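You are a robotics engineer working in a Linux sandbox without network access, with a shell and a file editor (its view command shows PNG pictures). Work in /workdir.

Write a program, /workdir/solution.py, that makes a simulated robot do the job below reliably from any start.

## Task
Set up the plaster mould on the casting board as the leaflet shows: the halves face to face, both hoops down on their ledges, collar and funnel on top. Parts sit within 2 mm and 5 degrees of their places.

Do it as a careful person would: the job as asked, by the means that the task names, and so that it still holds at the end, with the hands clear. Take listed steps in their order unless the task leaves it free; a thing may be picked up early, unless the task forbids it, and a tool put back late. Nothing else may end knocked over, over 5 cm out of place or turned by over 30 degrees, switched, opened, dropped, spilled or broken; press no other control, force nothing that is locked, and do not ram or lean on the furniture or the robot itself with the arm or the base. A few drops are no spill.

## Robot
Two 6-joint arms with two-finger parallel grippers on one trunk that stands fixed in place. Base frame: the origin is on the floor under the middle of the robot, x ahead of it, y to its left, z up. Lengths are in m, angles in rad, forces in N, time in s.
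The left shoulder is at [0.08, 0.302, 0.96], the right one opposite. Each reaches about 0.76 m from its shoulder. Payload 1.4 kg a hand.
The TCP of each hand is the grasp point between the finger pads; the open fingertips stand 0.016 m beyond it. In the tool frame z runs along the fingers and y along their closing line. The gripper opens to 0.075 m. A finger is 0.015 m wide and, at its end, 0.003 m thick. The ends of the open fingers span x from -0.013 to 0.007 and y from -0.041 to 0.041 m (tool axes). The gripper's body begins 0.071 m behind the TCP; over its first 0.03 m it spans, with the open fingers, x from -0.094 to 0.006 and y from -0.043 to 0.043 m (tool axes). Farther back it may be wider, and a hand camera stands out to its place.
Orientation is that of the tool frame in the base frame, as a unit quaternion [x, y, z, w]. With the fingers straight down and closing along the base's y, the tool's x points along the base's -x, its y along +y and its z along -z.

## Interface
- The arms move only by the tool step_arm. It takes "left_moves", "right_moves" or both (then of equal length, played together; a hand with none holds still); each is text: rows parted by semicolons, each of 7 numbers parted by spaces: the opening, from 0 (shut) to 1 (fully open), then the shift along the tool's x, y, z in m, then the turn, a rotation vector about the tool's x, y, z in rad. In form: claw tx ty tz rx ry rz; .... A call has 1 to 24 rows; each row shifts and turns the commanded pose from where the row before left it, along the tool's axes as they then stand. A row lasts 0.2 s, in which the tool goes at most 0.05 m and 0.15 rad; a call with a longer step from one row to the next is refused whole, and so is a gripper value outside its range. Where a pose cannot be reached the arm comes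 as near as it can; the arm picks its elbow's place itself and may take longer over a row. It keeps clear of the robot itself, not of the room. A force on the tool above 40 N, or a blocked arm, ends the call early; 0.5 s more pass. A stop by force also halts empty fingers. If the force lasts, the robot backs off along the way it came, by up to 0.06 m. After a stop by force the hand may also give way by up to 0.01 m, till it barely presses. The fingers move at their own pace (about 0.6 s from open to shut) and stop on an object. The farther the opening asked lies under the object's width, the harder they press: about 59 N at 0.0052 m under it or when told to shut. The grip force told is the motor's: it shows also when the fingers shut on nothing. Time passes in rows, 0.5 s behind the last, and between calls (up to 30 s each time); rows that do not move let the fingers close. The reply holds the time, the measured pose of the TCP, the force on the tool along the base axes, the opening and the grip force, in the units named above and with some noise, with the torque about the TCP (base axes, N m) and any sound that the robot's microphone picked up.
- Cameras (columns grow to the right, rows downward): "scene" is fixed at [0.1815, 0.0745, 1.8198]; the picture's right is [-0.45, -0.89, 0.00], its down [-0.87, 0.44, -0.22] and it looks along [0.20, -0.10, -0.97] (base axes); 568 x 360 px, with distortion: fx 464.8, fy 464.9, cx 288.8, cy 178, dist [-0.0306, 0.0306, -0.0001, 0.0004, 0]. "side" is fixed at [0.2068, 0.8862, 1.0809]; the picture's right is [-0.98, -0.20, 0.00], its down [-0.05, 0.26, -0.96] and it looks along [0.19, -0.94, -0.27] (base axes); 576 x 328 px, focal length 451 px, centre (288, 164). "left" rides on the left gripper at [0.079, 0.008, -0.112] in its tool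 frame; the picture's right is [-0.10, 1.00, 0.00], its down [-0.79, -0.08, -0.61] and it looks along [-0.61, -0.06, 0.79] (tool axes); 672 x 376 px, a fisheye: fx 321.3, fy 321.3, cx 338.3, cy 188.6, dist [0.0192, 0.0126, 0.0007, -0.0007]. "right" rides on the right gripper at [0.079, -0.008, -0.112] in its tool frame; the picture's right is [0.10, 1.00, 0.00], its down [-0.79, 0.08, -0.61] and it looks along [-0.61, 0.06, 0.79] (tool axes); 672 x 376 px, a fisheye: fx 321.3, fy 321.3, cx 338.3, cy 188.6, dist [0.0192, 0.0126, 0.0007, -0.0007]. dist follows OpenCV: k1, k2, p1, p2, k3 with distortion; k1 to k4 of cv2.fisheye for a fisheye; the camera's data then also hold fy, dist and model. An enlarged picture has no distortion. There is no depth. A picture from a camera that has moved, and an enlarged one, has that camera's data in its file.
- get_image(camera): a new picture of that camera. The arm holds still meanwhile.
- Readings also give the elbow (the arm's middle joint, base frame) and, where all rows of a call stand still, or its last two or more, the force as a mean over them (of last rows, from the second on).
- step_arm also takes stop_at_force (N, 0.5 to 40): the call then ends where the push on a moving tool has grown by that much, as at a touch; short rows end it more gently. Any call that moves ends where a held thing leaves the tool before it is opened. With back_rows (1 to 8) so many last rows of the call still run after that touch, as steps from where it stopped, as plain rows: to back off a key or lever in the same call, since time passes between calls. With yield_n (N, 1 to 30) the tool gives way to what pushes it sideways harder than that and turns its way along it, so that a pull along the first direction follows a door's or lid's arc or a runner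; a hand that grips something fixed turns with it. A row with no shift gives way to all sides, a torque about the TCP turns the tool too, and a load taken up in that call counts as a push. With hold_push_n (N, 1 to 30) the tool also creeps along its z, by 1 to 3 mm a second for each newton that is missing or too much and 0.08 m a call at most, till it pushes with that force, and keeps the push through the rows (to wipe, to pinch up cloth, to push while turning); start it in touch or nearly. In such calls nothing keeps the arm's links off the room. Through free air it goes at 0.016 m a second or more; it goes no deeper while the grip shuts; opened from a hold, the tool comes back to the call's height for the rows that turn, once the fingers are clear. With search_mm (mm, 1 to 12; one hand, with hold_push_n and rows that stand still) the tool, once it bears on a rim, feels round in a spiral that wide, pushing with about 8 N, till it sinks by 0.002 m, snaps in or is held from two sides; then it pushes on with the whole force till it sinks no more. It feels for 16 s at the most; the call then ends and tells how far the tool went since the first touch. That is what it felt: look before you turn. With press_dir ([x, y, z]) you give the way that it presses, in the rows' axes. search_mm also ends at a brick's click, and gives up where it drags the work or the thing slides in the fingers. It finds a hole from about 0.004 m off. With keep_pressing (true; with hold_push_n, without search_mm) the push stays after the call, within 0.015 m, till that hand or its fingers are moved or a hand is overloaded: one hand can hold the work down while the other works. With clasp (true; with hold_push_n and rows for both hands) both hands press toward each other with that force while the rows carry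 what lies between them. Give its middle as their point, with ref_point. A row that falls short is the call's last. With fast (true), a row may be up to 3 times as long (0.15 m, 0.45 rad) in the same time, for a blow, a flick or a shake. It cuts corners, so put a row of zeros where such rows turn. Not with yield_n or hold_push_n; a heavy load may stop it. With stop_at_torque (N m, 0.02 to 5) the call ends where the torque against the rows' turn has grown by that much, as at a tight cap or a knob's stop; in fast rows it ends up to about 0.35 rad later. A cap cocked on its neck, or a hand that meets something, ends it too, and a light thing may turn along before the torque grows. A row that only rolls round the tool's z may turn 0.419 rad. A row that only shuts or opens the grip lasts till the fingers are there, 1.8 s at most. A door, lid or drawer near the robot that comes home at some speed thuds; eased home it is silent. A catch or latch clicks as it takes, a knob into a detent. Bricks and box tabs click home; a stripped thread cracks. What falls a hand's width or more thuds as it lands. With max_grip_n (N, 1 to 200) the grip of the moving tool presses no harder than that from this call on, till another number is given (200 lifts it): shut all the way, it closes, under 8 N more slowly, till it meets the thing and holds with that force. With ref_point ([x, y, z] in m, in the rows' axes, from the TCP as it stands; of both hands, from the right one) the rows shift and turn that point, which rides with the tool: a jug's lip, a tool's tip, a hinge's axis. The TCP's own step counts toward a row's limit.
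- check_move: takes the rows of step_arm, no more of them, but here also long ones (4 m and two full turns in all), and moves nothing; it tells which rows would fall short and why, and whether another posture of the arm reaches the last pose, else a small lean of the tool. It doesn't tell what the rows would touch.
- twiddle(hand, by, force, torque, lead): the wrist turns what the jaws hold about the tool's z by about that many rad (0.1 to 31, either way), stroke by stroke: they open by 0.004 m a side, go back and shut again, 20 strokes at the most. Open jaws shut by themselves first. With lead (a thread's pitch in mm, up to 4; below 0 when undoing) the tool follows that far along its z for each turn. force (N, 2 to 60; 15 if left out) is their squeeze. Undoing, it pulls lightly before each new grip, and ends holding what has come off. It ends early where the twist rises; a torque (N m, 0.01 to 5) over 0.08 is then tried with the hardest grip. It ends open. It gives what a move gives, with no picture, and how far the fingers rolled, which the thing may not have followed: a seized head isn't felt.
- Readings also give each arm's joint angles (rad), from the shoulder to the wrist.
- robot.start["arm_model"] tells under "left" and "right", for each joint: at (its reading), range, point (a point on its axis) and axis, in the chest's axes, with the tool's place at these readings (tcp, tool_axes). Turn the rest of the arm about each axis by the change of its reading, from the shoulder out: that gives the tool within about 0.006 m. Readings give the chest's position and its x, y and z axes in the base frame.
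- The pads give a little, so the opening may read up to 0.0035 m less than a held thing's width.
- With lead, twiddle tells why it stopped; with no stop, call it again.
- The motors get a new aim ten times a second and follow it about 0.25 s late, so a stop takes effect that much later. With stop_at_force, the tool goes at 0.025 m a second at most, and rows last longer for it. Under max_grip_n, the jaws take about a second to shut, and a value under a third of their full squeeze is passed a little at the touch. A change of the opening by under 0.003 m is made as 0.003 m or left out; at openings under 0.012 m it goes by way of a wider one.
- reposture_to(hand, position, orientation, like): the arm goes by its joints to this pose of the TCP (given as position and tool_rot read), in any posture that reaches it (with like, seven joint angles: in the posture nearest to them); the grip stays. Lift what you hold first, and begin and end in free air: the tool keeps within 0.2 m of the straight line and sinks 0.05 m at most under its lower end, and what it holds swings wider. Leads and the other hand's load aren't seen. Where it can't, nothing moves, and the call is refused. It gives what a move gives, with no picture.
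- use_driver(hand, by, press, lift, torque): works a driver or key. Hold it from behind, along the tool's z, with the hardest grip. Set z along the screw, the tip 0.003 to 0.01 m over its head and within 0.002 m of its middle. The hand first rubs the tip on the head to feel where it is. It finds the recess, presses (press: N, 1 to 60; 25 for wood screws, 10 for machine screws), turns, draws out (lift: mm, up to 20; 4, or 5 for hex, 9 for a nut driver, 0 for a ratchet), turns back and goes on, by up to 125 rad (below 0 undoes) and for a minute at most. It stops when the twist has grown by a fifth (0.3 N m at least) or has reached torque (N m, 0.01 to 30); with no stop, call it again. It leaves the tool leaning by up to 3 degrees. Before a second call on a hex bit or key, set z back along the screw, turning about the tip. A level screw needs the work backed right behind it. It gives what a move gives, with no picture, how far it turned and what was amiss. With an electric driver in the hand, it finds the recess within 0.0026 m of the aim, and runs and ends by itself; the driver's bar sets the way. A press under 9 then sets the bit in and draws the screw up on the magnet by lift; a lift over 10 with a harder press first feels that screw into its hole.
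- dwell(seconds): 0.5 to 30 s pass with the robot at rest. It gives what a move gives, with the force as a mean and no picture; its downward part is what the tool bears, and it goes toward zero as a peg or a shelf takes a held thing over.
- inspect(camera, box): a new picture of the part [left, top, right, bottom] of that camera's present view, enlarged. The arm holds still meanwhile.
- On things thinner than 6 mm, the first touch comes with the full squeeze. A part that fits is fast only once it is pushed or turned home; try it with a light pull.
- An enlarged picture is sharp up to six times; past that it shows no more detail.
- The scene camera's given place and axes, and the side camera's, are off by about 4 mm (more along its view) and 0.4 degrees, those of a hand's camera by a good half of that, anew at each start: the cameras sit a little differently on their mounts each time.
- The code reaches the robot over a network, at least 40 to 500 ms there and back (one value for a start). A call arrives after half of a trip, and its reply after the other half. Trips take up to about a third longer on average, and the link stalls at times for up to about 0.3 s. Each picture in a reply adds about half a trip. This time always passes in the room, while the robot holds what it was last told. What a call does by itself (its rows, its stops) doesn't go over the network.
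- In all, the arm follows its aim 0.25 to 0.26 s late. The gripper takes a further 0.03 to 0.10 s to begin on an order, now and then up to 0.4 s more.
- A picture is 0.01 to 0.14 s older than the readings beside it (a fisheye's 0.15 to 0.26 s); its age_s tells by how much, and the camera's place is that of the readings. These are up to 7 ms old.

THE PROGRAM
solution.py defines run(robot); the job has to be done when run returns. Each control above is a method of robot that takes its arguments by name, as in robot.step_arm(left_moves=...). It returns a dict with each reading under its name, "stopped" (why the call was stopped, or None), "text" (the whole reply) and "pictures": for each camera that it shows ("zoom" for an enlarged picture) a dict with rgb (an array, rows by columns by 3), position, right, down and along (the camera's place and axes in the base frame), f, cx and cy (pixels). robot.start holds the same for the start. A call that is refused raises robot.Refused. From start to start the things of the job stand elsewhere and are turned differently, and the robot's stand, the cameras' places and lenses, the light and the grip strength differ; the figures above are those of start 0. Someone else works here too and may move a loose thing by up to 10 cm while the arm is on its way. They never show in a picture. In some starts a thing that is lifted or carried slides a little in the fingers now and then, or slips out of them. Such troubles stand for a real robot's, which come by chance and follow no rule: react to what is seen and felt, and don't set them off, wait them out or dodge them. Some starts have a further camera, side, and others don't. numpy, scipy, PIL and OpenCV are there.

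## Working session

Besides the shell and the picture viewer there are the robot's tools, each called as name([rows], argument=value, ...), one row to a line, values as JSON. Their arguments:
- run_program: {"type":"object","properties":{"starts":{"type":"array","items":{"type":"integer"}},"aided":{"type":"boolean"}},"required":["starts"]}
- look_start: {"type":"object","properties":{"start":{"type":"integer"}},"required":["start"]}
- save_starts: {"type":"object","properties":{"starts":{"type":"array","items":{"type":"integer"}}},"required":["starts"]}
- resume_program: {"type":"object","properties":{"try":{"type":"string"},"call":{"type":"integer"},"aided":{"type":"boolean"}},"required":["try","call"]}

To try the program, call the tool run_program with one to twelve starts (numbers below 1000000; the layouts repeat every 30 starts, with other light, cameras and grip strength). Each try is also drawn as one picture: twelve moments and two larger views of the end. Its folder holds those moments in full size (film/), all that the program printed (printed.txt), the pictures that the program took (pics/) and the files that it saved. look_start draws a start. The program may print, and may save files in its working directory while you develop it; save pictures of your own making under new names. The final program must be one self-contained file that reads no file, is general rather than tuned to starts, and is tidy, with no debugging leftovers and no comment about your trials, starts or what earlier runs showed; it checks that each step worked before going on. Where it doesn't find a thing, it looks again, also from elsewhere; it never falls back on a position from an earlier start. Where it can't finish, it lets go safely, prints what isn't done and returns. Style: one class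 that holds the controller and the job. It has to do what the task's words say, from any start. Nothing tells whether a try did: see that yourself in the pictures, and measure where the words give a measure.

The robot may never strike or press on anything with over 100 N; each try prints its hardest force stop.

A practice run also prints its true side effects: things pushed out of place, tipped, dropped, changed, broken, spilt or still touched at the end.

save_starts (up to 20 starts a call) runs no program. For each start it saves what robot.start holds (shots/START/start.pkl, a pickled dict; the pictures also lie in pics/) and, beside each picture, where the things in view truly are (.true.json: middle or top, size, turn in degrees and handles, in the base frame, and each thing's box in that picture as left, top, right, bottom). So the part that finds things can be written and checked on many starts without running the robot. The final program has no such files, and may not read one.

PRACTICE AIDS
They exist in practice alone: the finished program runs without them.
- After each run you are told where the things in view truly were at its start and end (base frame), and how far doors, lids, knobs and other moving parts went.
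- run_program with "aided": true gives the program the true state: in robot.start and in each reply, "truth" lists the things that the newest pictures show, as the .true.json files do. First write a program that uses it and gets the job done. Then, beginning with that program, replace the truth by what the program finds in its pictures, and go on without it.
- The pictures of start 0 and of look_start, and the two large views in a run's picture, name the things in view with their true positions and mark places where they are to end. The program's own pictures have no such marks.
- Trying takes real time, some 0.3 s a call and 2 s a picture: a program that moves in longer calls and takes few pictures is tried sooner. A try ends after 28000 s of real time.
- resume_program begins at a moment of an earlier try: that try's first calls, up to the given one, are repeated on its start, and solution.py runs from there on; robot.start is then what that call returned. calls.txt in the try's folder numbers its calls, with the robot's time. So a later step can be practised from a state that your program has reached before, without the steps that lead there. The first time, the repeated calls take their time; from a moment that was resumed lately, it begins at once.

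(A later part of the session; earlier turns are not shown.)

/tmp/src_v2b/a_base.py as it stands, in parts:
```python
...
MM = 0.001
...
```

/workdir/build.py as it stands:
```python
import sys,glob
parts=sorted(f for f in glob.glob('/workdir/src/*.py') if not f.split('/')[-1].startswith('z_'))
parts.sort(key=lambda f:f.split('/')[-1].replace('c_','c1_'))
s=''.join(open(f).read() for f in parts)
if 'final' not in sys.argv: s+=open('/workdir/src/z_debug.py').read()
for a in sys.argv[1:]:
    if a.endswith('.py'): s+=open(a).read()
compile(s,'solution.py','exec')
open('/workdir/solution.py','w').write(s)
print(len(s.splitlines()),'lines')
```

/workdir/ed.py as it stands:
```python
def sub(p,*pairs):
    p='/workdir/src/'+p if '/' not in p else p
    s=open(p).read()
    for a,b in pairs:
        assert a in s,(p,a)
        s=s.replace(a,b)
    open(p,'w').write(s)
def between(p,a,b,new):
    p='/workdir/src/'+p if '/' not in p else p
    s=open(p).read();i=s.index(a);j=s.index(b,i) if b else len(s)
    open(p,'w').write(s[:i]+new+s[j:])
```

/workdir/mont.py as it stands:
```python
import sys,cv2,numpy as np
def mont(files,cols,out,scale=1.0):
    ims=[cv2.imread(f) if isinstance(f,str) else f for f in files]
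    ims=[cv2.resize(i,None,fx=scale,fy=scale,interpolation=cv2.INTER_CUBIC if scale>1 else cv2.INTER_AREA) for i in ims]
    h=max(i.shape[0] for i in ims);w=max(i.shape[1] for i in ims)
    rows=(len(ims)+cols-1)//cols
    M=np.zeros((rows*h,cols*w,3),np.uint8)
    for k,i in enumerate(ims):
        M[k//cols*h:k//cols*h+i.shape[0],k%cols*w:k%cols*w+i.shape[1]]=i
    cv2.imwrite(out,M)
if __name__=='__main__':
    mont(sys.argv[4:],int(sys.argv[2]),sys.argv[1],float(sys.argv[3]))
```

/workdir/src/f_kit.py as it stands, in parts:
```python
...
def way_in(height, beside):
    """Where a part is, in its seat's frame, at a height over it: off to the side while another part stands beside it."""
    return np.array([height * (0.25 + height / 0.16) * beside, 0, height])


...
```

```bash
cd /workdir && cat lg.sh; grep -c CREPT runs/020_start46/log.txt; grep -E "PLAN|TROUBLE|SEATED|SET DOWN|CREPT|picked" runs/020_start46/log.txt | cut -c1-150; W=190 ./lg.sh 020_start46 "TROUBLE" 1 16 1
```

```text
#!/bin/bash
# lg.sh run pattern nth before after
f=runs/$1/log.txt; n=$(grep -n -E "$2" $f | sed -n "${3:-1}p" | cut -d: -f1); a=$((n-${4:-10})); [ $a -lt 1 ] && a=1
sed -n "$a,$((n+${5:-3}))p" $f | sed -E 's/ +/ /g; s/\[ /[/g; s/ \]/]/g' | cut -c1-${W:-210}
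1
[  11.1] PLAN foot left cost 1.1 lean 12 width 58 grip [-1.66  0.   21.83] spot None 0.3s
[  48.8]  picked width 57.8 force 34.2 in-hand off [-0.53 -0.08  0.31  0.14 -0.34 -0.17]
[  79.9]  SEATED foot
[  79.9] PLAN half right cost 4.1 lean 18 width 46 grip [-0.53 -0.   73.61] spot None 0.4s
[ 114.4]  picked width 45.8 force 35.0 in-hand off [ 0.29 -0.1  -1.16  0.06 -0.03 -0.  ]
[ 142.9]  SEATED half
[ 142.9] PLAN half right cost 16.2 lean 24 width 46 grip [ 5.25 -0.   73.31] spot (array([ 0.35, -0.17]), -75) 0.7s
[ 167.1]  picked width 45.8 force 36.3 in-hand off [-1.63  0.08 -1.74 -0.11 -0.04  0.01]
[ 167.1]  SET DOWN half [0.35, -0.175] -75
[ 186.0] PLAN half left cost 3.9 lean 30 width 46 grip [-7.    0.   72.93] spot None 0.0s
[ 223.4]  picked width 45.8 force 35.1 in-hand off [ 1.79 -0.07  0.37 -0.01 -0.05 -0.17]
[ 259.7] TROUBLE the half caught on its way down
[ 296.6] TROUBLE the half caught on its way down
[ 326.6] TROUBLE the half caught on its way down
[ 329.3]  SET DOWN half [0.35, -0.075] -30
[ 347.5] PLAN half right cost 4.4 lean 36 width 46 grip [-7.7   0.   72.47] spot None 0.1s
[ 379.4]  picked width 45.8 force 35.0 in-hand off [ 0.61  0.06  1.11 -0.08 -0.19 -0.07]
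[ 414.0] TROUBLE the half caught on its way down
[ 445.7] TROUBLE the half caught on its way down
[ 465.6]   CREPT [-0.41  0.7   0.28  0.05 -0.03  0.  ] j3 1.18
[ 478.5]  SEATED half
[ 478.5] PLAN blue left cost 1.3 lean 18 width 59 grip [ 2.47 -0.   22.61] spot None 0.2s
[ 510.1]  picked width 58.1 force 33.4 in-hand off [-0.53 -0.07 -0.16  0.16 -0.47  0.36]
[ 551.3]  SEATED blue
[ 551.3] PLAN red left cost 1.6 lean 24 width 53 grip [-3.25  0.   22.31] spot None 0.1s
[ 576.7]  picked width 51.8 force 31.5 in-hand off [ 2.27 -0.09  4.28  0.2  -0.45 -0.07]
[ 608.8]  SEATED red
[ 608.8] PLAN collar right cost 2.2 lean 30 width 46 grip [-4.    0.   20.93] spot None 0.2s
[ 640.0]  picked width 45.6 force 33.9 in-hand off [-0.45  0.14 -1.28 -0.18 -0.81  0.36]
[ 676.5]  SEATED collar
[ 676.5] PLAN funnel left cost 1.4 lean 24 width 52 grip [-1.63  2.82 49.31] spot None 0.2s
[ 711.2]  picked width 49.8 force 33.6 in-hand off [ 0.15 -0.04  0.08 -0.09  0.23  0.02]
[ 741.8]  SEATED funnel
[217.2] settle 1.9 -> 1.5 in 3 [-0.7 1.26 -1.13 0.13 0.09 0.09]
[223.4] look#38 1.4s tool [-0.42 0.14 -0.48 0.07 0.08 -0.] doubt 1.0 half*:201/0.94 collar:130/0.97 funnel:51/0.81 slid [-0.42 -0.07 -0.25 -0.01 -0.2 -0.17]
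[223.4] picked width 45.8 force 35.1 in-hand off [1.79 -0.07 0.37 -0.01 -0.05 -0.17]
[223.4] PLACE half 0
[232.1] likeliest half merit 127 guess [0]
[232.1] look#39 1.5s tool [0.22 -0.82 -0.82 -0.16 0.03 0.] doubt 0.6 board:111/0.96 half:61/0.90 half*:153/0.90 red:188/0.98 slid [5. 0.2 5.5 -0.07 1.54 0.37]
[235.0] settle 6.5 -> 2.3 in 2 [2.17 -0.54 0.01 0.26 -0.33 0.08]
[241.4] lower 40->10 (0.8 -0.4 0.4) (0.9 1.6 0.4) (-0.3 0.3 0.8) (-0.1 1.5 -0.5) (0.2 0.7 1.1) [0.09 -0.07 0.16] j3 1.36
[242.5] look#40 1.2s tool [-0.07 -0.32 0.03 -0.07 0. 0.] doubt 0.5 board:80/0.95 half:195/0.96 half*:72/0.90 red:188/0.98 slid [0.06 -0.01 -0.03 0.04 0.03 0.02]
[246.0] settle 1.3 -> 0.6 in 3 [-0.12 -0.43 0.8 0.22 -0.17 -0.08]
[247.1] look#41 1.2s tool [0.19 -0.03 0.23 -0.03 -0.03 0.02] doubt 0.5 board:78/0.96 half:186/0.95 half*:75/0.91 red:195/0.98 slid [0.03 -0. -0.02 0.02 0. -0.]
[250.1] lower 10->2 (-3.6 1.2 -3.7) (-3.4 2.6 -4.7) [0.35 0.72 0.05] j3 1.39
[251.2] look#42 1.3s tool [-0.1 0.04 -0.16 0.01 0.03 -0.] doubt 0.5 board:80/0.96 half:215/0.96 half*:73/0.91 red:182/0.98 slid [0.01 -0. -0.01 0.01 0.02 0.01]
[254.9] settle 4.4 -> 3.7 in 3 [-2.6 2.26 -3.58 0.21 0.39 0.02]
[256.1] look#43 1.3s tool [0.35 -0.09 0.78 -0.05 -0.1 0.01] doubt 0.5 board:81/0.96 half:210/0.96 half*:70/0.90 red:181/0.98 slid [0.02 -0. -0.02 0. 0.01 0.]
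[259.7] settle 4.3 -> 3.9 in 3 [-2.95 2.17 -3.48 0.4 0.6 -0.07]
[259.7] TROUBLE the half caught on its way down
[259.7] ^^^ widths [0.0458, 0.0678] tool [[0.485, 0.017, 0.877], [0.204, -0.515, 1.068]]
```

```bash
cd /workdir && python3 mont.py /tmp/m.png 2 0.8 runs/020_start46/o041.jpg runs/020_start46/o042.jpg && W=190 ./lg.sh 020_start46 "TROUBLE" 4 12 1;  W=190 ./lg.sh 020_start46 "SEATED half" 2 16 0
```

```text
[379.4] PLACE half 0
[387.7] look#61 1.2s tool [0.22 0.02 0.32 -0.03 -0.06 0.03] doubt 0.6 board:49/0.94 half:48/0.91 half*:178/0.94 red:202/0.98 slid [0.13 0. 0.08 -0.02 0.06 0.]
[390.3] settle 7.8 -> 3.1 in 2 [2.15 0.59 5.37 0.29 -0.63 -0.03]
[396.3] lower 40->10 (-0.8 1.1 2.2) (-0.9 -0.2 0.8) (-0.2 -0.0 1.3) (-0.2 0.5 0.2) (-0.0 -1.1 -0.3) [-0.14 -0.08 -0.27] j3 1.11
[397.4] look#62 1.2s tool [-0.24 -0.04 0.08 -0.04 0.02 0.01] doubt 0.5 board:65/0.96 half:187/0.93 half*:69/0.91 red:215/0.98 slid [0.16 0. -0.01 -0.01 0.05 -0.01]
[400.9] settle 1.2 -> 0.5 in 3 [-0.11 -0.28 -0.79 -0.11 -0.09 0.16]
[402.0] look#63 1.2s tool [-0.15 0.27 0.11 0.01 -0. 0.04] doubt 0.5 board:64/0.96 half:189/0.94 half*:67/0.90 red:211/0.99 slid [0.12 0. -0.11 -0.01 0.09 0.]
[404.8] lower 10->2 (-0.3 0.7 0.1) (-4.0 -0.0 -4.0) [-0.08 0.84 0.29] j3 1.15
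[405.9] look#64 1.2s tool [0.11 -0.11 0.4 0.02 -0.04 -0.02] doubt 0.5 board:57/0.93 half:197/0.92 half*:65/0.92 red:203/0.97 slid [0.13 -0. -0.11 -0. 0.1 0.]
[409.4] settle 4.5 -> 3.7 in 3 [-3.34 -0.3 -3.8 0.07 0.83 0.23]
[410.5] look#65 1.3s tool [0.25 -0.04 0.39 0.02 -0.07 -0.04] doubt 0.5 board:56/0.90 half:191/0.92 half*:64/0.91 red:200/0.90 slid [0.09 -0. -0.09 -0. 0.09 0.01]
[414.0] settle 4.0 -> 4.1 in 3 [-3.76 -0.07 -3.9 -0.03 0.82 0.26]
[414.0] TROUBLE the half caught on its way down
[414.0] ^^^ widths [0.0677, 0.0458] tool [[0.24, 0.51, 1.07], [0.484, 0.019, 0.87]]
[445.7] ^^^ widths [0.0677, 0.0458] tool [[0.24, 0.51, 1.07], [0.483, 0.02, 0.87]]
[448.3] PLACE half 0
[450.7] look#71 1.1s tool [-0.08 0.06 -0.53 -0.02 0.05 0.05] doubt 0.6 board:44/0.94 half:59/0.88 half*:122/0.93 red:206/0.98 slid [-0.17 0. 0.2 0. -0.05 0.01]
[453.3] settle 8.1 -> 3.4 in 2 [2.55 2.18 1.1 0.18 -0.76 0.06]
[459.5] lower 40->10 (1.8 4.4 4.9) (0.4 0.5 0.8) (-0.4 -0.2 0.1) (0.7 0.5 0.2) (-0.0 0.6 -0.3) [-0.07 -0.1 -0.11] j3 1.13
[460.6] look#72 1.2s tool [-0.19 -0.13 0.21 -0.22 -0.14 -0.07] doubt 0.5 board:53/0.95 half:187/0.93 half*:70/0.91 red:210/0.98 slid [0.08 0. -0.09 -0. 0.05 0.]
[463.3] lower 10->2 (1.3 0.3 1.5) (1.7 0.5 1.3) [0.16 -0.08 -0.07] j3 1.18
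[465.6] CREPT [-0.41 0.7 0.28 0.05 -0.03 0.] j3 1.18
[465.6] look#73 1.6s tool [-0.57 0.8 0.29 0.03 -0.02 0.04] doubt 0.5 board:74/0.95 half:209/0.94 half*:58/0.90 red:220/0.97 slid [0.05 -0. -0.03 0. 0.03 0.]
[469.1] settle 2.4 -> 1.2 in 3 [1.08 0.16 0.04 0.38 0.04 -0.4]
[470.2] look#74 1.2s tool [-0.28 0.2 -0.17 -0.01 0.04 0.05] doubt 0.5 board:73/0.95 half:225/0.95 half*:60/0.90 red:218/0.95 slid [0.07 0. -0.06 -0. 0.04 0.]
[473.6] settle 1.6 -> 1.0 in 3 [0.89 -0.24 0.06 -0.21 -0.08 0.41]
[477.3] released at [-0.51 0.2 1.44 0.21 0.09 -0.41]
[478.5] look#75 0.9s tool [0.75 -0.19 0.67 0.07 -0.15 -0.09] doubt 0.6 board:32/0.89 half:49/0.90 half:97/0.90 red:203/0.97
[478.5] likeliest half merit 83 guess [0]
[478.5] seat check 97/0.89 [-0.06 0.05 0. 0. 0. -0.28]
[478.5] SEATED half
```

View /tmp/m.png

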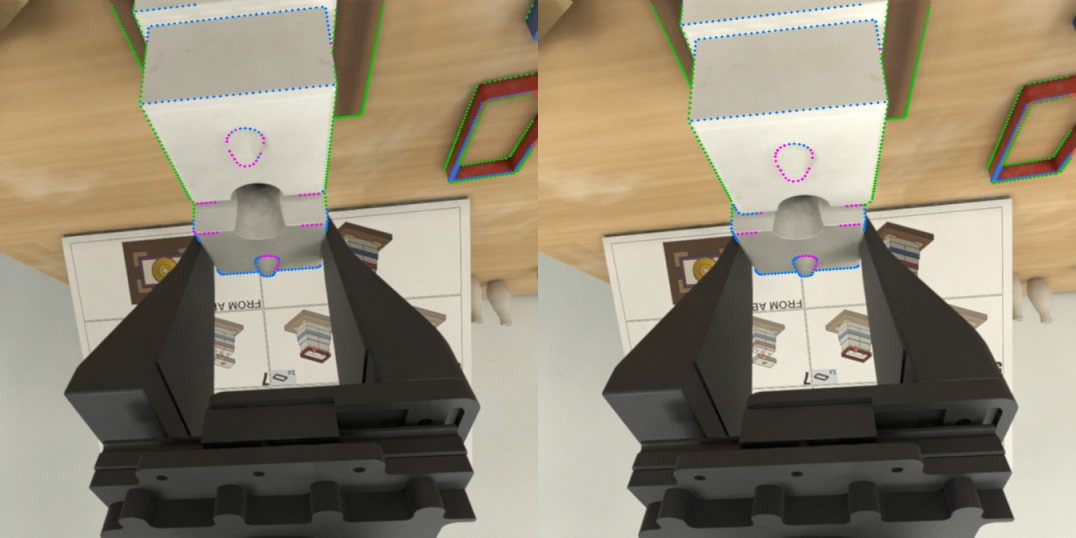

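```bash
cd /workdir && cat t_lags.py; python3 t_lags.py 020_start46 238 260; echo; python3 t_lags.py 020_start46 394 411
```

```text
import sys,pickle,numpy as np
from solution import *
np.set_printoptions(suppress=True,precision=1,linewidth=200,floatmode='fixed')
lags=pickle.load(open('runs/'+sys.argv[1]+'/lags.pkl','rb'));a,b=map(float,sys.argv[2:4]);first=True
for l in lags:
    if a<=l['t']<=b:
        if first: print('joints',l['read'].round(2).tolist(),'drag',l['drag']);first=False
        print(f"{l['t']:.1f} want",(l['path'][-1]-l['start'])*1e3,'got',(l['now']-l['start'])*1e3,'aim-read',(l['aim']-l['read'])*1e3)
joints [0.64, 0.67, 1.3, 0.63, 1.83, 0.45] drag [1.3 1.0 0.9 1.0 1.4 1.2]
238.7 want [  0.2  -9.8  39.1 -29.2   0.9   2.3] got [  0.0  -8.2  39.7 -32.3  -0.4  -0.4] aim-read [ -0.6 -26.8   2.2  -5.0   8.1   7.9]
240.0 want [  3.6  -7.1  32.6 -23.6   2.9   6.0] got [  5.2  -4.2  25.4 -19.5   1.3   6.3] aim-read [  3.3 -27.6   6.9  -9.2   7.9   6.1]
241.4 want [  1.5  -6.2  36.7 -29.6   2.9   2.4] got [  1.6  -4.7  38.5 -33.3  -0.1   0.8] aim-read [  3.7 -26.8   1.8  -4.7   9.0   7.3]
243.9 want [-1.8  0.0  0.0  0.0  0.0 -3.1] got [ 0.1 -0.4  1.8  2.3 -0.5 -3.0] aim-read [-5.6 -8.9 -7.9 -2.9  1.1 -6.5]
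244.9 want [-2.9 -4.1  0.0  0.0  0.0  6.3] got [-0.2 -1.2 -1.2  2.6  0.6  6.0] aim-read [ -5.9 -27.8  -4.5  -2.5  -1.1   6.6]
246.0 want [-2.1  0.0  0.0 -3.9  0.0 -3.1] got [-3.4  0.4 -0.0 -3.1 -0.5 -0.9] aim-read [ -3.6 -10.2  -6.1  -7.2   1.0  -8.2]
248.7 want [  5.5  -0.7  16.5 -14.6   6.5   1.1] got [  4.9  -0.0   3.8 -11.5  10.7   3.3] aim-read [  5.0 -27.4  15.6  -9.9   3.0   4.4]
250.1 want [  2.2  -0.5  29.7 -19.9  -3.6  -0.8] got [  3.6  -4.1  21.4 -21.9  -0.7  -1.5] aim-read [  2.9 -22.7  11.2  -4.7 -10.8  -5.9]
252.7 want [-1.5  3.6  8.0  1.4 -2.7  0.3] got [ 0.1  0.4  3.9 -2.8 -0.1  0.2] aim-read [-5.4 10.3  5.3 10.0 -9.2 -0.4]
253.7 want [-1.6  3.2  4.1  4.2 -2.6  0.1] got [-0.6 -0.2  1.1 -0.2 -1.7  0.6] aim-read [-5.1 11.0  4.8 10.3 -8.0 -1.1]
254.9 want [ 0.0  4.9  0.0  6.6  0.0 -4.4] got [ -0.0   4.5 -10.9   9.4   0.5  -0.5] aim-read [-0.2  8.7 -2.9  5.8 -0.9 -9.3]
257.4 want [-0.8 -0.4 15.3 -5.4 -1.5  0.1] got [ -0.3  -5.1  12.6 -11.9  -0.1  -0.4] aim-read [ -4.8 -10.9   4.8  -3.3  -8.5   0.7]
258.5 want [-0.4  4.7  2.7  6.5 -1.4  0.5] got [-0.0  0.2  3.4 -2.2 -0.3  1.6] aim-read [-0.8 12.2  2.9 12.8 -8.2  6.3]
259.7 want [0.0 4.1 0.0 8.2 0.0 0.0] got [-0.0  1.3 -5.3  4.3  0.4  0.1] aim-read [-0.2 10.7 -6.4  9.7 -0.8 -0.1]

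joints [0.68, 0.85, 1.08, 0.8, 1.94, 0.6] drag [1.3 1.0 0.9 1.1 1.4 1.2]
395.1 want [  5.1 -10.4  37.6 -26.0   5.0   7.6] got [  2.8  -8.9  35.1 -24.4   0.5   2.6] aim-read [  5.7 -27.0   4.0  -8.3   9.7   9.3]
396.3 want [  5.8  -6.4  35.2 -27.9   6.1   8.3] got [  5.6  -5.3  31.7 -27.3   1.4   5.1] aim-read [  4.6 -26.9   4.7  -7.7  10.0   8.6]
398.8 want [-1.7  0.0  0.0  0.0  0.0 -2.9] got [-1.3  1.4  2.0  0.1 -0.2 -0.6] aim-read [ -5.1 -12.3  -8.3  -0.1   0.3  -8.7]
399.8 want [0.0 0.0 0.0 0.0 3.9 8.8] got [ 0.4 -0.2 -6.2  2.1  3.9 13.7] aim-read [ 0.3 -9.8 -5.9 -2.7  7.4  4.1]
400.9 want [ 0.0  0.0  0.0  4.0  0.0 -8.1] got [ 0.1 -0.9  1.7  1.9  0.1 -6.3] aim-read [-0.4 -8.8 -8.9  8.9 -0.1 -7.7]
403.6 want [  2.5  -4.4  29.6 -26.5   3.5  -1.5] got [  0.6  -5.1  30.8 -26.7   2.5  -0.1] aim-read [  6.8 -25.6   1.5  -7.4   8.4  -8.2]
404.8 want [  3.7  -0.1  17.1 -16.7   1.8   0.3] got [  3.0  -3.8  13.5 -21.5  11.2   0.2] aim-read [ 5.3 -6.3  6.4 -2.6 -2.0 -0.3]
407.3 want [ 1.6  3.0  6.9  1.7 -8.2  0.2] got [-0.1  0.6 -0.6  1.1 -0.9 -0.7] aim-read [  5.7   7.9   7.5   8.4 -12.1   0.8]
408.3 want [ 1.6  2.4  7.5  0.7 -7.3  0.9] got [ 0.7 -0.0  0.1  0.1  0.6  0.3] aim-read [  5.3   8.2   7.8   8.4 -13.0   7.8]
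409.4 want [ 0.9  2.4  7.4  0.6 -7.8  0.6] got [ 2.2 -0.2  2.4 -2.0  3.7  0.5] aim-read [  4.0   8.6   6.6  10.0 -15.7   7.4]
```

```bash
cd /workdir && grep -E "lower 10->2|PLACE|released|TROUBLE" runs/020_start46/log.txt | sed -E 's/ +/ /g' | head -32; echo; for r in runs/016_start*; do awk -v r=$r '/PLACE half/{h=1;n++} /SEATED half/{s++} /PLACE (foot|blue|red|collar|funnel)/{h=0} h&&s==1&&/lower 10->2|caught/{print r,$0}' $r/log.txt; done | sed -E 's/ +/ /g' | cut -c10-120
```

```text
[ 48.8] PLACE foot 0
[ 70.5] lower 10->2 (0.3 -0.1 2.5) (-0.2 -0.6 -0.5) [-0.1 0.12 -0.04] j3 1.12
[ 78.8] released at [ 0.21 0.39 2.48 -0.06 -0.06 -0.15]
[ 114.4] PLACE half 1
[ 136.5] lower 10->2 (-0.8 0.3 0.8) (-0.1 -0.7 -1.0) [-0.08 -0.1 0.01] j3 0.81
[ 141.8] released at [ 0.09 -0.56 2.6 -0.05 0.05 0.05]
[ 223.4] PLACE half 0
[ 250.1] lower 10->2 (-3.6 1.2 -3.7) (-3.4 2.6 -4.7) [0.35 0.72 0.05] j3 1.39
[ 259.7] TROUBLE the half caught on its way down
[ 262.4] PLACE half 0
[ 287.0] lower 10->2 (-1.1 1.1 0.2) (-2.6 1.5 -3.9) [ 0.21 0.64 -0.07] j3 1.39
[ 296.6] TROUBLE the half caught on its way down
[ 299.3] PLACE half 0
[ 317.2] lower 10->2 (-1.8 -0.0 -0.2) (-4.9 1.6 -3.8) [ 0.32 0.79 -0.11] j3 1.38
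[ 326.6] TROUBLE the half caught on its way down
[ 379.4] PLACE half 0
[ 404.8] lower 10->2 (-0.3 0.7 0.1) (-4.0 -0.0 -4.0) [-0.08 0.84 0.29] j3 1.15
[ 414.0] TROUBLE the half caught on its way down
[ 416.7] PLACE half 0
[ 436.6] lower 10->2 (-1.6 0.5 -0.6) (-3.5 -1.1 -4.6) [-0.33 0.88 0.09] j3 1.17
[ 445.7] TROUBLE the half caught on its way down
[ 448.3] PLACE half 0
[ 463.3] lower 10->2 (1.3 0.3 1.5) (1.7 0.5 1.3) [ 0.16 -0.08 -0.07] j3 1.18
[ 477.3] released at [-0.51 0.2 1.44 0.21 0.09 -0.41]
[ 510.1] PLACE blue 0
[ 550.2] released at [ 0.27 -0.14 1.17 -0.08 0.23 0.26]
[ 576.7] PLACE red 1
[ 607.6] released at [ 0.35 0.02 1.71 -0.08 -0.21 0.14]
[ 640.0] PLACE collar 1
[ 670.6] lower 10->2 (-0.4 -0.3 1.7) (-0.1 -0.3 1.7) [-0.11 0. -0.11] j3 0.92
[ 675.4] released at [ 0.17 0. -0.09 0.09 -0.02 0.15]
[ 711.2] PLACE funnel 2

start42 [ 187.4] lower 10->2 (-0.9 -0.5 2.0) (-0.3 0.6 1.2) [ 0.02 -0.03 -0.08] j3 1.44
start43 [ 262.6] lower 10->2 (-3.0 0.4 -1.0) (-2.9 -0.4 -3.3) [ 0.06 0.61 -0.11] j3 0.85
start44 [ 194.1] lower 10->2 (1.0 -0.4 -1.1) (-0.3 -1.5 -2.9) [-0.18 0.33 -0.17] j3 1.40
start45 [ 195.9] lower 10->2 (0.6 0.5 -1.4) (-0.0 -0.2 -0.5) [-0.06 -0.06 -0.08] j3 1.15
start46 [ 238.2] lower 10->2 (-0.5 0.4 -1.3) (-2.1 1.5 -3.7) [0.25 0.33 0.01] j3 1.20
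start46 [ 246.5] TROUBLE the half caught on its way down
start46 [ 262.3] lower 10->2 (0.4 -1.2 -0.0) (-0.1 -0.5 -0.4) [ 0.02 -0.03 0.02] j3 1.21
start46 [ 270.9] TROUBLE the half caught on its way down
start47 [ 169.3] lower 10->2 (-0.9 -0.3 1.8) (-0.2 0.3 0.8) [ 0.11 -0.05 -0.23] j3 1.80
start49 [ 186.2] lower 10->2 (-5.5 -2.5 -3.5) (-6.8 -2.6 -4.5) [-0.73 0.95 0.32] j3 1.46
start49 [ 197.7] TROUBLE the half caught on its way down
start49 [ 292.6] lower 10->2 (-1.6 0.9 0.2) (-1.0 -0.6 -2.6) [-0.24 0.29 -0.1 ] j3 1.49
start50 [ 152.7] lower 10->2 (0.4 5.4 -2.5) (0.1 7.6 -1.4) [ 1.34 -0.05 0.21] j3 1.34
start50 [ 241.0] lower 10->2 (-0.1 -0.0 -0.6) (0.9 -0.3 -0.3) [-0.08 -0.11 -0.01] j3 1.43
start51 [ 293.4] lower 10->2 (-0.4 0.7 2.2) (-0.8 0.7 -1.3) [-0.05 0.1 0.07] j3 0.88
start53 [ 223.2] lower 10->2 (-0.5 -0.0 0.4) (0.2 0.4 1.2) [ 0.12 -0.14 0.1 ] j3 1.11
```

```bash
cd /workdir && cat > /tmp/e1.py <<'EOF'
import sys; sys.path.insert(0,'/workdir')
from ed import *
sub('f_kit.py',('''off to the side while another part stands beside it."""
    return np.array([height * (0.25 + height / 0.16) * beside, 0, height])''','''beside another part, it curves in above the keys."""
    return np.array([max(height - 6 * MM, 0) ** 2 / 0.06 * beside, 0, height])'''))
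EOF
python3 /tmp/e1.py && python3 build.py
```

```text
1836 lines
```

run_program(starts=[76,48,49,50,51,52])

```text
start 76: the program ran to its end; ended at 535 s after 412 calls; force stops 0; side effects: none; picture: runs/021_start76/film.png
truly, at the start (base frame, m): casting board middle [0.467, 0.018, 0.763], turned 177.0 degrees; plaster mould foot middle [0.348, 0.188, 0.763], turned 44.0 degrees; plaster mould half middle [0.369, -0.268, 0.793], turned -104.0 degrees; plaster mould half middle [0.571, -0.25, 0.793], turned -156.0 degrees; blue mould hoop middle [0.483, 0.205, 0.757], turned -87.0 degrees; red mould hoop middle [0.595, 0.179, 0.757], turned 4.0 degrees; plaster mould collar middle [0.46, -0.249, 0.76], turned -109.0 degrees; yellow funnel middle [0.435, -0.111, 0.781], turned -66.0 degrees; funnel holder middle [0.435, -0.111, 0.76], turned -66.0 degrees
truly, at the end (base frame, m): casting board middle [0.467, 0.018, 0.763], turned 177.0 degrees; plaster mould foot middle [0.467, 0.018, 0.783], turned -3.0 degrees; plaster mould half middle [0.443, 0.019, 0.833], turned 177.0 degrees; plaster mould half middle [0.491, 0.017, 0.833], turned -3.0 degrees; blue mould hoop middle [0.466, 0.018, 0.815], turned -3.0 degrees; red mould hoop middle [0.467, 0.018, 0.849], turned -3.0 degrees; plaster mould collar middle [0.466, 0.018, 0.88], turned 177.0 degrees; yellow funnel middle [0.466, 0.019, 0.9], turned -48.0 degrees
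Trouble: the half caught on its way down.
Trouble: the half caught on its way down.
The mould is set up.

start 48: the program ran to its end; ended at 570 s after 442 calls; force stops 0; side effects: none; picture: runs/021_start48/film.png
truly, at the start (base frame, m): casting board middle [0.606, 0.14, 0.763], turned -70.0 degrees; plaster mould foot middle [0.517, 0.457, 0.763], turned -73.0 degrees; plaster mould half middle [0.468, 0.094, 0.793], turned -179.0 degrees; plaster mould half middle [0.566, -0.004, 0.793], turned -19.0 degrees; blue mould hoop middle [0.583, 0.331, 0.757], turned -93.0 degrees; red mould hoop middle [0.425, 0.239, 0.757], turned 99.0 degrees; plaster mould collar middle [0.476, -0.127, 0.76], turned 131.0 degrees; yellow funnel middle [0.418, 0.001, 0.781], turned -64.0 degrees; funnel holder middle [0.418, 0.001, 0.76], turned -64.0 degrees
truly, at the end (base frame, m): casting board middle [0.606, 0.14, 0.763], turned -70.0 degrees; plaster mould foot middle [0.606, 0.14, 0.783], turned 110.0 degrees; plaster mould half middle [0.597, 0.163, 0.833], turned 110.0 degrees; plaster mould half middle [0.614, 0.118, 0.833], turned -70.0 degrees; blue mould hoop middle [0.605, 0.14, 0.815], turned -70.0 degrees; red mould hoop middle [0.606, 0.14, 0.849], turned 110.0 degrees; plaster mould collar middle [0.605, 0.14, 0.88], turned 110.0 degrees; yellow funnel middle [0.605, 0.14, 0.9], turned -85.0 degrees
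Trouble: the half caught on its way down.
Trouble: the red caught on its way down.
The mould is set up.

start 49: the program ran to its end; ended at 583 s after 356 calls; force stops 0; side effects: none; picture: runs/021_start49/film.png
truly, at the start (base frame, m): casting board middle [0.383, 0.034, 0.763], turned -180.0 degrees; plaster mould foot middle [0.302, 0.183, 0.763], turned 150.0 degrees; plaster mould half middle [0.642, -0.262, 0.793], turned 55.0 degrees; plaster mould half middle [0.553, -0.179, 0.793], turned -167.0 degrees; blue mould hoop middle [0.445, 0.233, 0.757], turned 168.0 degrees; red mould hoop middle [0.571, 0.175, 0.757], turned 61.0 degrees; plaster mould collar middle [0.429, -0.212, 0.76], turned -104.0 degrees; yellow funnel middle [0.322, -0.133, 0.781], turned -106.0 degrees; funnel holder middle [0.322, -0.133, 0.76], turned -106.0 degrees
truly, at the end (base frame, m): casting board middle [0.383, 0.034, 0.763], turned -180.0 degrees; plaster mould foot middle [0.384, 0.033, 0.783], turned -180.0 degrees; plaster mould half middle [0.407, 0.034, 0.833], turned 0.0 degrees; plaster mould half middle [0.359, 0.034, 0.833], turned 180.0 degrees; blue mould hoop middle [0.383, 0.033, 0.815], turned 180.0 degrees; red mould hoop middle [0.383, 0.034, 0.849], turned 0.0 degrees; plaster mould collar middle [0.383, 0.033, 0.88], turned 179.0 degrees; yellow funnel middle [0.383, 0.033, 0.9], turned -54.0 degrees
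Trouble: the funnel caught on its way down.
Trouble: the funnel caught on its way down.
Trouble: the funnel caught on its way down.
The mould is set up.

start 50: the program ran to its end; ended at 500 s after 360 calls; force stops 0; side effects: none; picture: runs/021_start50/film.png
truly, at the start (base frame, m): casting board middle [0.467, 0.125, 0.763], turned -93.0 degrees; plaster mould foot middle [0.324, 0.368, 0.763], turned 89.0 degrees; plaster mould half middle [0.404, -0.13, 0.793], turned -88.0 degrees; plaster mould half middle [0.435, -0.01, 0.793], turned -139.0 degrees; blue mould hoop middle [0.553, 0.311, 0.757], turned 45.0 degrees; red mould hoop middle [0.338, 0.187, 0.757], turned -118.0 degrees; plaster mould collar middle [0.559, -0.03, 0.76], turned -153.0 degrees; yellow funnel middle [0.299, -0.013, 0.781], turned -101.0 degrees; funnel holder middle [0.299, -0.013, 0.76], turned -101.0 degrees; plaster mould leaflet middle [0.74, 0.09, 0.883], turned -87.0 degrees
truly, at the end (base frame, m): casting board middle [0.467, 0.125, 0.763], turned -93.0 degrees; plaster mould foot middle [0.466, 0.126, 0.783], turned 87.0 degrees; plaster mould half middle [0.467, 0.149, 0.833], turned 87.0 degrees; plaster mould half middle [0.465, 0.101, 0.833], turned -93.0 degrees; blue mould hoop middle [0.466, 0.125, 0.815], turned -93.0 degrees; red mould hoop middle [0.466, 0.125, 0.849], turned 87.0 degrees; plaster mould collar middle [0.466, 0.126, 0.88], turned -93.0 degrees; yellow funnel middle [0.466, 0.126, 0.9], turned -9.0 degrees
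Trouble: the foot isn't where it was.
Trouble: the left arm stopped short: stopped in row 8 (left hand): the held thing left the tool; the commanded pose is now the measured one.
Trouble: the funnel caught on its way down.
The mould is set up.

start 51: the program ran to its end; ended at 537 s after 412 calls; force stops 0; side effects: none; picture: runs/021_start51/film.png
truly, at the start (base frame, m): casting board middle [0.494, 0.065, 0.763], turned -80.0 degrees; plaster mould foot middle [0.339, 0.32, 0.763], turned 70.0 degrees; plaster mould half middle [0.533, -0.172, 0.793], turned -38.0 degrees; plaster mould half middle [0.353, 0.056, 0.793], turned -125.0 degrees; blue mould hoop middle [0.494, 0.366, 0.757], turned 99.0 degrees; red mould hoop middle [0.528, 0.246, 0.757], turned -81.0 degrees; plaster mould collar middle [0.447, -0.083, 0.76], turned 78.0 degrees; yellow funnel middle [0.357, -0.088, 0.781], turned -110.0 degrees; funnel holder middle [0.357, -0.088, 0.76], turned -110.0 degrees
truly, at the end (base frame, m): casting board middle [0.494, 0.065, 0.763], turned -80.0 degrees; plaster mould foot middle [0.494, 0.065, 0.783], turned -80.0 degrees; plaster mould half middle [0.49, 0.089, 0.833], turned 100.0 degrees; plaster mould half middle [0.498, 0.042, 0.833], turned -80.0 degrees; blue mould hoop middle [0.494, 0.066, 0.815], turned 99.0 degrees; red mould hoop middle [0.494, 0.066, 0.849], turned -80.0 degrees; plaster mould collar middle [0.494, 0.066, 0.88], turned 100.0 degrees; yellow funnel middle [0.493, 0.066, 0.9], turned -88.0 degrees
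Trouble: the half isn't where it was.
Trouble: the half isn't where it was.
Trouble: the red caught on its way down.
The mould is set up.

start 52: the program ran to its end; ended at 622 s after 446 calls; force stops 0; side effects: none; picture: runs/021_start52/film.png
truly, at the start (base frame, m): casting board middle [0.651, 0.073, 0.763], turned 5.0 degrees; plaster mould foot middle [0.475, 0.128, 0.763], turned -176.0 degrees; plaster mould half middle [0.464, 0.041, 0.793], turned -155.0 degrees; plaster mould half middle [0.623, -0.109, 0.793], turned -64.0 degrees; blue mould hoop middle [0.494, 0.296, 0.757], turned 156.0 degrees; red mould hoop middle [0.691, 0.268, 0.757], turned -142.0 degrees; plaster mould collar middle [0.524, -0.161, 0.76], turned 21.0 degrees; yellow funnel middle [0.484, -0.063, 0.781], turned -75.0 degrees; funnel holder middle [0.484, -0.063, 0.76], turned -75.0 degrees
truly, at the end (base frame, m): casting board middle [0.651, 0.073, 0.763], turned 5.0 degrees; plaster mould foot middle [0.651, 0.073, 0.783], turned 5.0 degrees; plaster mould half middle [0.627, 0.072, 0.833], turned -175.0 degrees; plaster mould half middle [0.675, 0.075, 0.833], turned 4.0 degrees; blue mould hoop middle [0.651, 0.073, 0.815], turned -175.0 degrees; red mould hoop middle [0.652, 0.074, 0.849], turned -176.0 degrees; plaster mould collar middle [0.651, 0.074, 0.88], turned 5.0 degrees; yellow funnel middle [0.651, 0.074, 0.9], turned -63.0 degrees
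Trouble: the half caught on its way down.
The mould is set up.
```

```bash
cd /workdir && cp -r src /tmp/src_v3a && ls runs/021_start50 | grep -v -E "^[os][0-9]" ; W=200 ./lg.sh 021_start76 "TROUBLE" 1 11 0; echo;  W=200 ./lg.sh 021_start76 "TROUBLE" 2 6 0; echo; W=200 ./lg.sh 021_start48 "TROUBLE" 1 8 0; echo; W=200 ./lg.sh 021_start52 "TROUBLE" 1 8 0
```

```text
calls.txt
film
film.png
lags.pkl
log.txt
pics
printed.txt
solution.py
[111.7] look#25 1.3s tool [-8.8 4.84 -0.98 0.68 -0.39 0.07] doubt 0.7 board:135/0.93 foot:93/0.94 half:17/0.80 half*:326/0.94 blue:177/0.98 red:262/0.98 funnel:45/0.75 slid [0.02 0.05 -0.09 -0.1 -0.03
[113.2] settle 10.0 -> 1.9 in 1 [0.28 -1.81 -1.05 -0.06 0.02 0.15]
[119.6] lower 40->10 (-0.8 -0.8 -2.1) (-0.6 -0.6 -4.4) (1.3 1.2 2.0) (0.1 0.3 -0.2) (-0.7 -0.5 -0.1) [-0.18 0.19 0.01] j3 0.83
[120.7] look#26 1.3s tool [-0.63 0.48 0.35 -0.01 -0.04 0.1] doubt 0.5 board:306/0.96 foot:78/0.96 half*:324/0.94 blue:133/0.98 red:259/0.98 funnel:76/0.81 slid [-0.1 -0.01 -0.16 0. -0.14 0.01]
[123.0] settle 1.1 -> 0.6 in 2 [-0.25 -0.29 -0.54 0.02 0.36 -0.47]
[124.1] look#27 1.2s tool [0.01 0.06 0.01 -0.01 -0.04 0.01] doubt 0.5 board:317/0.96 foot:80/0.96 half*:327/0.95 blue:132/0.98 red:259/0.98 funnel:76/0.82 slid [-0.09 0.01 -0.05 -0.01 -0.1 -0.]
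[126.7] lower 10->2 (-3.9 -0.1 -0.8) (-3.6 -0.2 -4.8) [-0.49 0.4 -0.03] j3 0.83
[127.8] look#28 1.3s tool [0.48 -0.23 0.31 0.03 -0.07 -0.08] doubt 0.5 board:300/0.96 foot:82/0.96 half*:320/0.94 blue:123/0.98 red:258/0.99 funnel:64/0.79 slid [0.01 0.01 -0.02 -0.01 -0.01 -0.01]
[131.0] settle 4.6 -> 3.9 in 3 [-3.38 -0.28 -4.83 -0.15 0.63 -0.06]
[132.1] look#29 1.3s tool [0.4 -0.11 0.25 0.01 -0.07 -0.05] doubt 0.4 board:301/0.96 foot:82/0.96 half*:325/0.95 blue:123/0.98 red:258/0.98 funnel:64/0.87 slid [-0.02 0.01 -0.01 -0.01 -0.01 -0.01]
[135.3] settle 4.5 -> 3.7 in 3 [-3.09 -0.06 -4.84 -0.14 0.78 -0.08]
[135.3] TROUBLE the half caught on its way down

[260.7] look#47 1.2s tool [-0.19 -0.58 0.19 -0.08 0. -0.07] doubt 0.5 board:107/0.97 half*:64/0.91 half:244/0.97 red:193/0.98 slid [0.1 -0.01 0.01 0.01 0.07 0.02]
[263.3] lower 10->2 (-2.2 2.1 0.3) (-2.2 2.3 -3.9) [0.57 0.41 -0.01] j3 1.38
[264.3] look#48 1.2s tool [0.24 -0.05 0.52 -0.02 -0.08 -0.] doubt 0.5 board:103/0.97 half*:65/0.92 half:244/0.96 red:178/0.97 slid [0.04 -0. -0.01 0. 0.03 0.01]
[267.5] settle 3.9 -> 3.8 in 3 [-2.83 1.73 -4.24 0.38 0.57 0.08]
[268.6] look#49 1.2s tool [-0.03 -0.21 0.13 -0.01 -0.02 -0.02] doubt 0.5 board:105/0.97 half*:63/0.92 half:246/0.97 red:178/0.98 slid [0.05 -0. -0.05 0. 0.05 0.01]
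[271.7] settle 3.8 -> 3.8 in 3 [-2.76 2.07 -3.96 0.41 0.56 0.01]
[271.7] TROUBLE the half caught on its way down

[153.4] look#30 1.2s tool [0.57 0.11 0.43 -0.01 -0.12 0.03] doubt 0.5 board:130/0.95 foot:47/0.94 half*:166/0.91 collar:83/0.95 slid [0. 0.02 0.01 -0.06 -0.07 -0.02]
[155.9] settle 2.9 -> 0.5 in 2 [0.35 0.16 0.79 0. -0.17 0.]
[157.0] look#31 1.2s tool [0.04 -0.05 -0.18 0.01 0.02 0.01] doubt 0.5 board:143/0.95 foot:46/0.94 half*:168/0.92 collar:86/0.97 slid [-0.04 0.01 0.05 -0.03 -0.06 -0.]
[159.8] lower 10->2 (-2.4 0.0 -2.7) (-3.4 1.7 -4.8) [0.38 0.86 0.11] j3 0.73
[160.9] look#32 1.5s tool [0.33 -0.12 0.09 -0.03 -0.05 0.03] doubt 0.6 board:140/0.95 foot:47/0.93 half*:158/0.90 collar:83/0.97 slid [0.04 0.01 -0.03 -0.03 0.01 -0.01]
[164.2] settle 5.2 -> 4.3 in 3 [-3.38 2.05 -4.26 0.45 0.68 -0.1]
[165.3] look#33 1.2s tool [0.12 -0.06 0.38 -0.03 -0.02 0.02] doubt 0.5 board:139/0.94 foot:46/0.93 half*:162/0.91 collar:77/0.95 slid [-0.02 0.01 0.01 -0.02 -0.01 -0.]
[168.7] settle 4.7 -> 4.6 in 3 [-3.7 1.81 -4.62 0.45 0.83 0.13]
[168.7] TROUBLE the half caught on its way down

[165.8] settle 5.8 -> 3.2 in 2 [3.09 -0.13 1.03 -0.06 -0.63 0.07]
[172.9] lower 40->10 (-0.2 0.8 -1.9) (0.1 0.6 -1.6) (-0.7 0.8 -1.1) (1.2 0.3 2.1) (-0.3 -0.3 -0.3) [-0.06 0.05 0.06] j3 0.89
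[174.1] look#31 1.2s tool [-0.17 -0.87 0.3 -0.05 0. -0.12] doubt 0.4 board:209/0.99 foot:75/0.92 half*:271/0.88 red:67/0.96 slid [-0.06 -0.01 -0.02 0.01 -0.08 0.]
[177.2] lower 10->2 (-2.3 1.8 -1.9) (-3.2 2.4 -5.2) [0.33 0.56 0.01] j3 0.89
[178.4] look#32 1.4s tool [-0.01 0.2 -0.36 0.03 0.05 0.02] doubt 0.4 board:229/0.98 foot:71/0.95 half*:268/0.88 red:74/0.96 slid [0.01 -0.01 -0.02 0.01 -0. 0.01]
[182.4] settle 4.0 -> 2.8 in 3 [-2.19 1.02 -3.43 0.29 0.5 -0.19]
[183.6] look#33 1.2s tool [0.53 0.01 1.12 -0.04 -0.14 0.03] doubt 0.4 board:238/0.98 foot:69/0.95 half*:262/0.87 red:81/0.96 slid [-0.04 -0. 0.01 0.01 -0.05 0.01]
[187.5] settle 3.7 -> 3.6 in 3 [-3.04 1.04 -4.07 0.21 0.45 -0.19]
[187.5] TROUBLE the half caught on its way down
```

```bash
cd /workdir && W=200 ./lg.sh 021_start49 "TROUBLE" 1 16 0; echo; grep -E "lower 18" runs/021_start49/log.txt | cut -c1-150; echo; W=200 ./lg.sh 021_start50 "TROUBLE" 2 7 12; echo; W=200 ./lg.sh 021_start50 "TROUBLE" 3 9 0
```

```text
[408.2] PLAN funnel right cost 0.8 lean 18 width 52 grip [0.64 -2.39 49.61] spot None 0.3s
[418.3] look#62 1.4s tool [-0.48 0.25 0.05 -0. 0.04 0.04] doubt 0.8 board:199/0.96 foot:24/0.89 half:18/0.60 blue:41/0.92 red:20/0.87 funnel:108/0.78
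[418.3] settle 2.1 -> 2.1 in 0 [1.96 0. 1.08 0.56 -0.15 0.19]
[422.1] look#63 1.1s tool [-0.23 -0.09 0.04 -0.02 0.02 0.01] doubt 0.7 board:173/0.94 foot:19/0.86 blue:31/0.91 funnel:153/0.87
[422.1] settle 1.1 -> 1.1 in 0 [-0.45 0.95 -0.22 0.24 0.26 -0.]
[428.6] lower 24->0 (0.5 -0.0 -0.3) (0.9 1.0 1.2) (-0.7 -0.5 -0.6) (-0.4 -0.7 -0.4) [0.22 -0.03 -0.09] j3 2.17
[430.0] look#64 1.1s tool [-0.09 -0.28 -0.3 -0.05 0.03 -0.01] doubt 0.7 board:141/0.88 foot:16/0.84 funnel:130/0.86
[430.0] settle 0.5 -> 0.5 in 0 [-0.4 -0.3 -0.06 0.27 -0.06 -0.04]
[437.4] look#65 1.5s tool [0.46 0.07 0.33 0.05 -0.12 -0.03] doubt 0.7 board:108/0.94 foot:26/0.90 blue:52/0.92 red:31/0.91 funnel*:102/0.89 slid [-0.48 0.13 0.42 0.05 0.26 -0.06]
[437.4] picked width 51.0 force 30.6 in-hand off [-1.11 0.13 -0.89 0.05 0.03 -0.06]
[437.4] PLACE funnel 20
[446.4] look#66 1.5s tool [-0.54 0.44 0.54 0.05 -0.04 0.1] doubt 0.5 board:84/0.92 foot:28/0.90 half:57/0.93 half:54/0.94 blue:177/0.92 red:219/0.91 collar:222/0.98 funnel*:102/0.77 slid [-0.33 0.06 0
[448.4] settle 2.2 -> 1.7 in 1 [1.17 0.99 1.65 0.02 -0.15 -0.11]
[451.3] lower 32->18 (0.9 0.4 1.2) (0.5 0.1 -1.5) [0.05 0.02 -0.21] j3 1.13
[452.8] look#67 1.4s tool [-0.02 -0.05 -0.08 -0.01 -0. 0.01] doubt 0.5 board:91/0.90 foot:36/0.92 half:56/0.93 half:56/0.95 blue:214/0.92 red:230/0.94 collar:210/0.98 funnel*:100/0.86 slid [-0.34 0.03
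[458.3] lower 18->2 (0.4 -0.2 -1.1) (0.6 0.2 -5.0) (0.3 -0.2 -9.4) [-0.32 0.25 0.05] j3 1.18
[458.3] TROUBLE the funnel caught on its way down

[ 458.3]   lower 18->2 (0.4 -0.2 -1.1) (0.6 0.2 -5.0) (0.3 -0.2 -9.4) [-0.32  0.25  0.05] j3 1.18
[ 474.3]   lower 18->2 (0.2 0.0 -0.1) (0.6 -0.1 -3.7) (0.0 -0.4 -8.8) [-0.31  0.21  0.06] j3 1.16
[ 489.0]   lower 18->2 (0.7 1.0 0.1) (0.6 0.8 -4.4) (0.3 0.4 -9.4) [-0.3   0.24  0.07] j3 1.16
[ 559.5]   lower 18->2 (0.4 -1.1 -0.9) (-0.9 0.4 0.3) (-0.4 -0.7 0.4) [-0.18  0.03  0.03] j3 1.19

[143.8] settle 1.3 -> 1.3 in 0 [-0.97 0.63 1.15 0.06 0.53 0.06]
[146.7] look#29 0.9s tool [0.31 0.38 -0.3 0.05 0.02 0.04] doubt 1.1 half:240/0.95
[148.2] settle 5.9 -> 1.3 in 1 [0.44 -0.61 -2.54 -0.06 -0.01 0.08]
[153.5] lower 24->0 (1.1 -1.7 4.4) (-0.4 -0.2 1.0) (-0.9 0.8 -4.6) (-0.3 0.3 -1.4) [0.08 0.03 -0.01] j3 0.84
[154.6] look#30 1.0s tool [0.23 -0.13 0.14 -0.02 -0.06 0.] doubt 1.2 half:243/0.94
[154.6] settle 1.0 -> 1.0 in 0 [-0.58 0.48 -1.55 0.1 0.09 -0.05]
[160.9] >> stopped in row 8 (left hand): the held thing left the tool; the commanded pose is now the measured one
[160.9] TROUBLE the left arm stopped short: stopped in row 8 (left hand): the held thing left the tool; the commanded pose is now the measured one
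[160.9] ^^^ widths [0.0, 0.0749] tool [[0.407, -0.137, 0.865], [0.235, -0.514, 1.072]]
[173.8] adopt board [0.467, 0.125] 87
[173.8] adopt red [0.338, 0.187] 62
[173.8] adopt funnel [0.299, -0.015] 4
[173.8] adopt collar [0.56, -0.031] 27
[173.8] adopt half [0.4, -0.136] -89
[173.8] adopt blue [0.554, 0.312] 45
[173.8] SURVEY 36 easel (array([0.65, 0.08]), -87) clutter []
[173.8] board 0.467 0.125 87; holder 0.299 -0.015 4; foot 0.466 0.126 87; half 0.400 -0.136 -89; half 0.465 0.101 -93; blue 0.554 0.312 45; red 0.338 0.187 62; collar 0.560 -0.031 27; funnel 0.299 -0.
[173.8] PLAN half left cost 9.0 lean 24 width 46 grip [3.75 0. 73.31] spot None 0.0s
[188.2] look#37 1.1s tool [-0.3 0.27 -0.95 0.13 0.04 -0.04] doubt 4.5 half:213/0.93
[188.2] settle 2.7 -> 2.7 in 0 [1.1 1.38 5.19 -0.23 -0.11 -0.07]

[462.6] look#78 1.2s tool [-0.06 0.47 0.09 0.02 0.04 0.03] doubt 0.5 board:93/0.95 foot:24/0.89 half:55/0.95 half:62/0.94 blue:230/0.98 red:212/0.98 collar:206/0.98 funnel*:113/0.80 slid [0.03 0.06 -0
[466.2] settle 3.1 -> 1.4 in 3 [1.26 -0.45 0.35 -0.29 -0.22 -0.08]
[467.3] likeliest funnel merit 66 guess [2]
[467.3] look#79 1.5s tool [0.06 0.04 0.42 0. -0.03 -0.06] doubt 0.5 board:89/0.95 foot:21/0.87 half:51/0.94 half:64/0.96 blue:202/0.99 red:189/0.98 collar:206/0.98 funnel*:111/0.74 slid [0.04 0.05 -0.
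[468.9] settle 1.3 -> 0.6 in 1 [-0.51 0.14 -0.4 -0.24 0.14 0.]
[470.1] likeliest funnel merit 65 guess [2]
[470.1] look#80 1.5s tool [0.26 -0.15 0.39 -0.03 -0.06 -0.02] doubt 0.4 board:79/0.95 foot:18/0.85 half:51/0.94 half:59/0.95 blue:193/0.98 red:189/0.98 collar:209/0.98 funnel*:113/0.75 slid [-0.03 0.0
[473.8] settle 1.0 -> 0.6 in 3 [-0.35 0.2 0.48 -0.43 -0.23 0.11]
[476.4] lower 18->2 (-1.9 1.5 -2.1) (-1.9 1.4 -6.1) [0.21 0.64 0.24] j3 1.23
[476.4] TROUBLE the funnel caught on its way down
```

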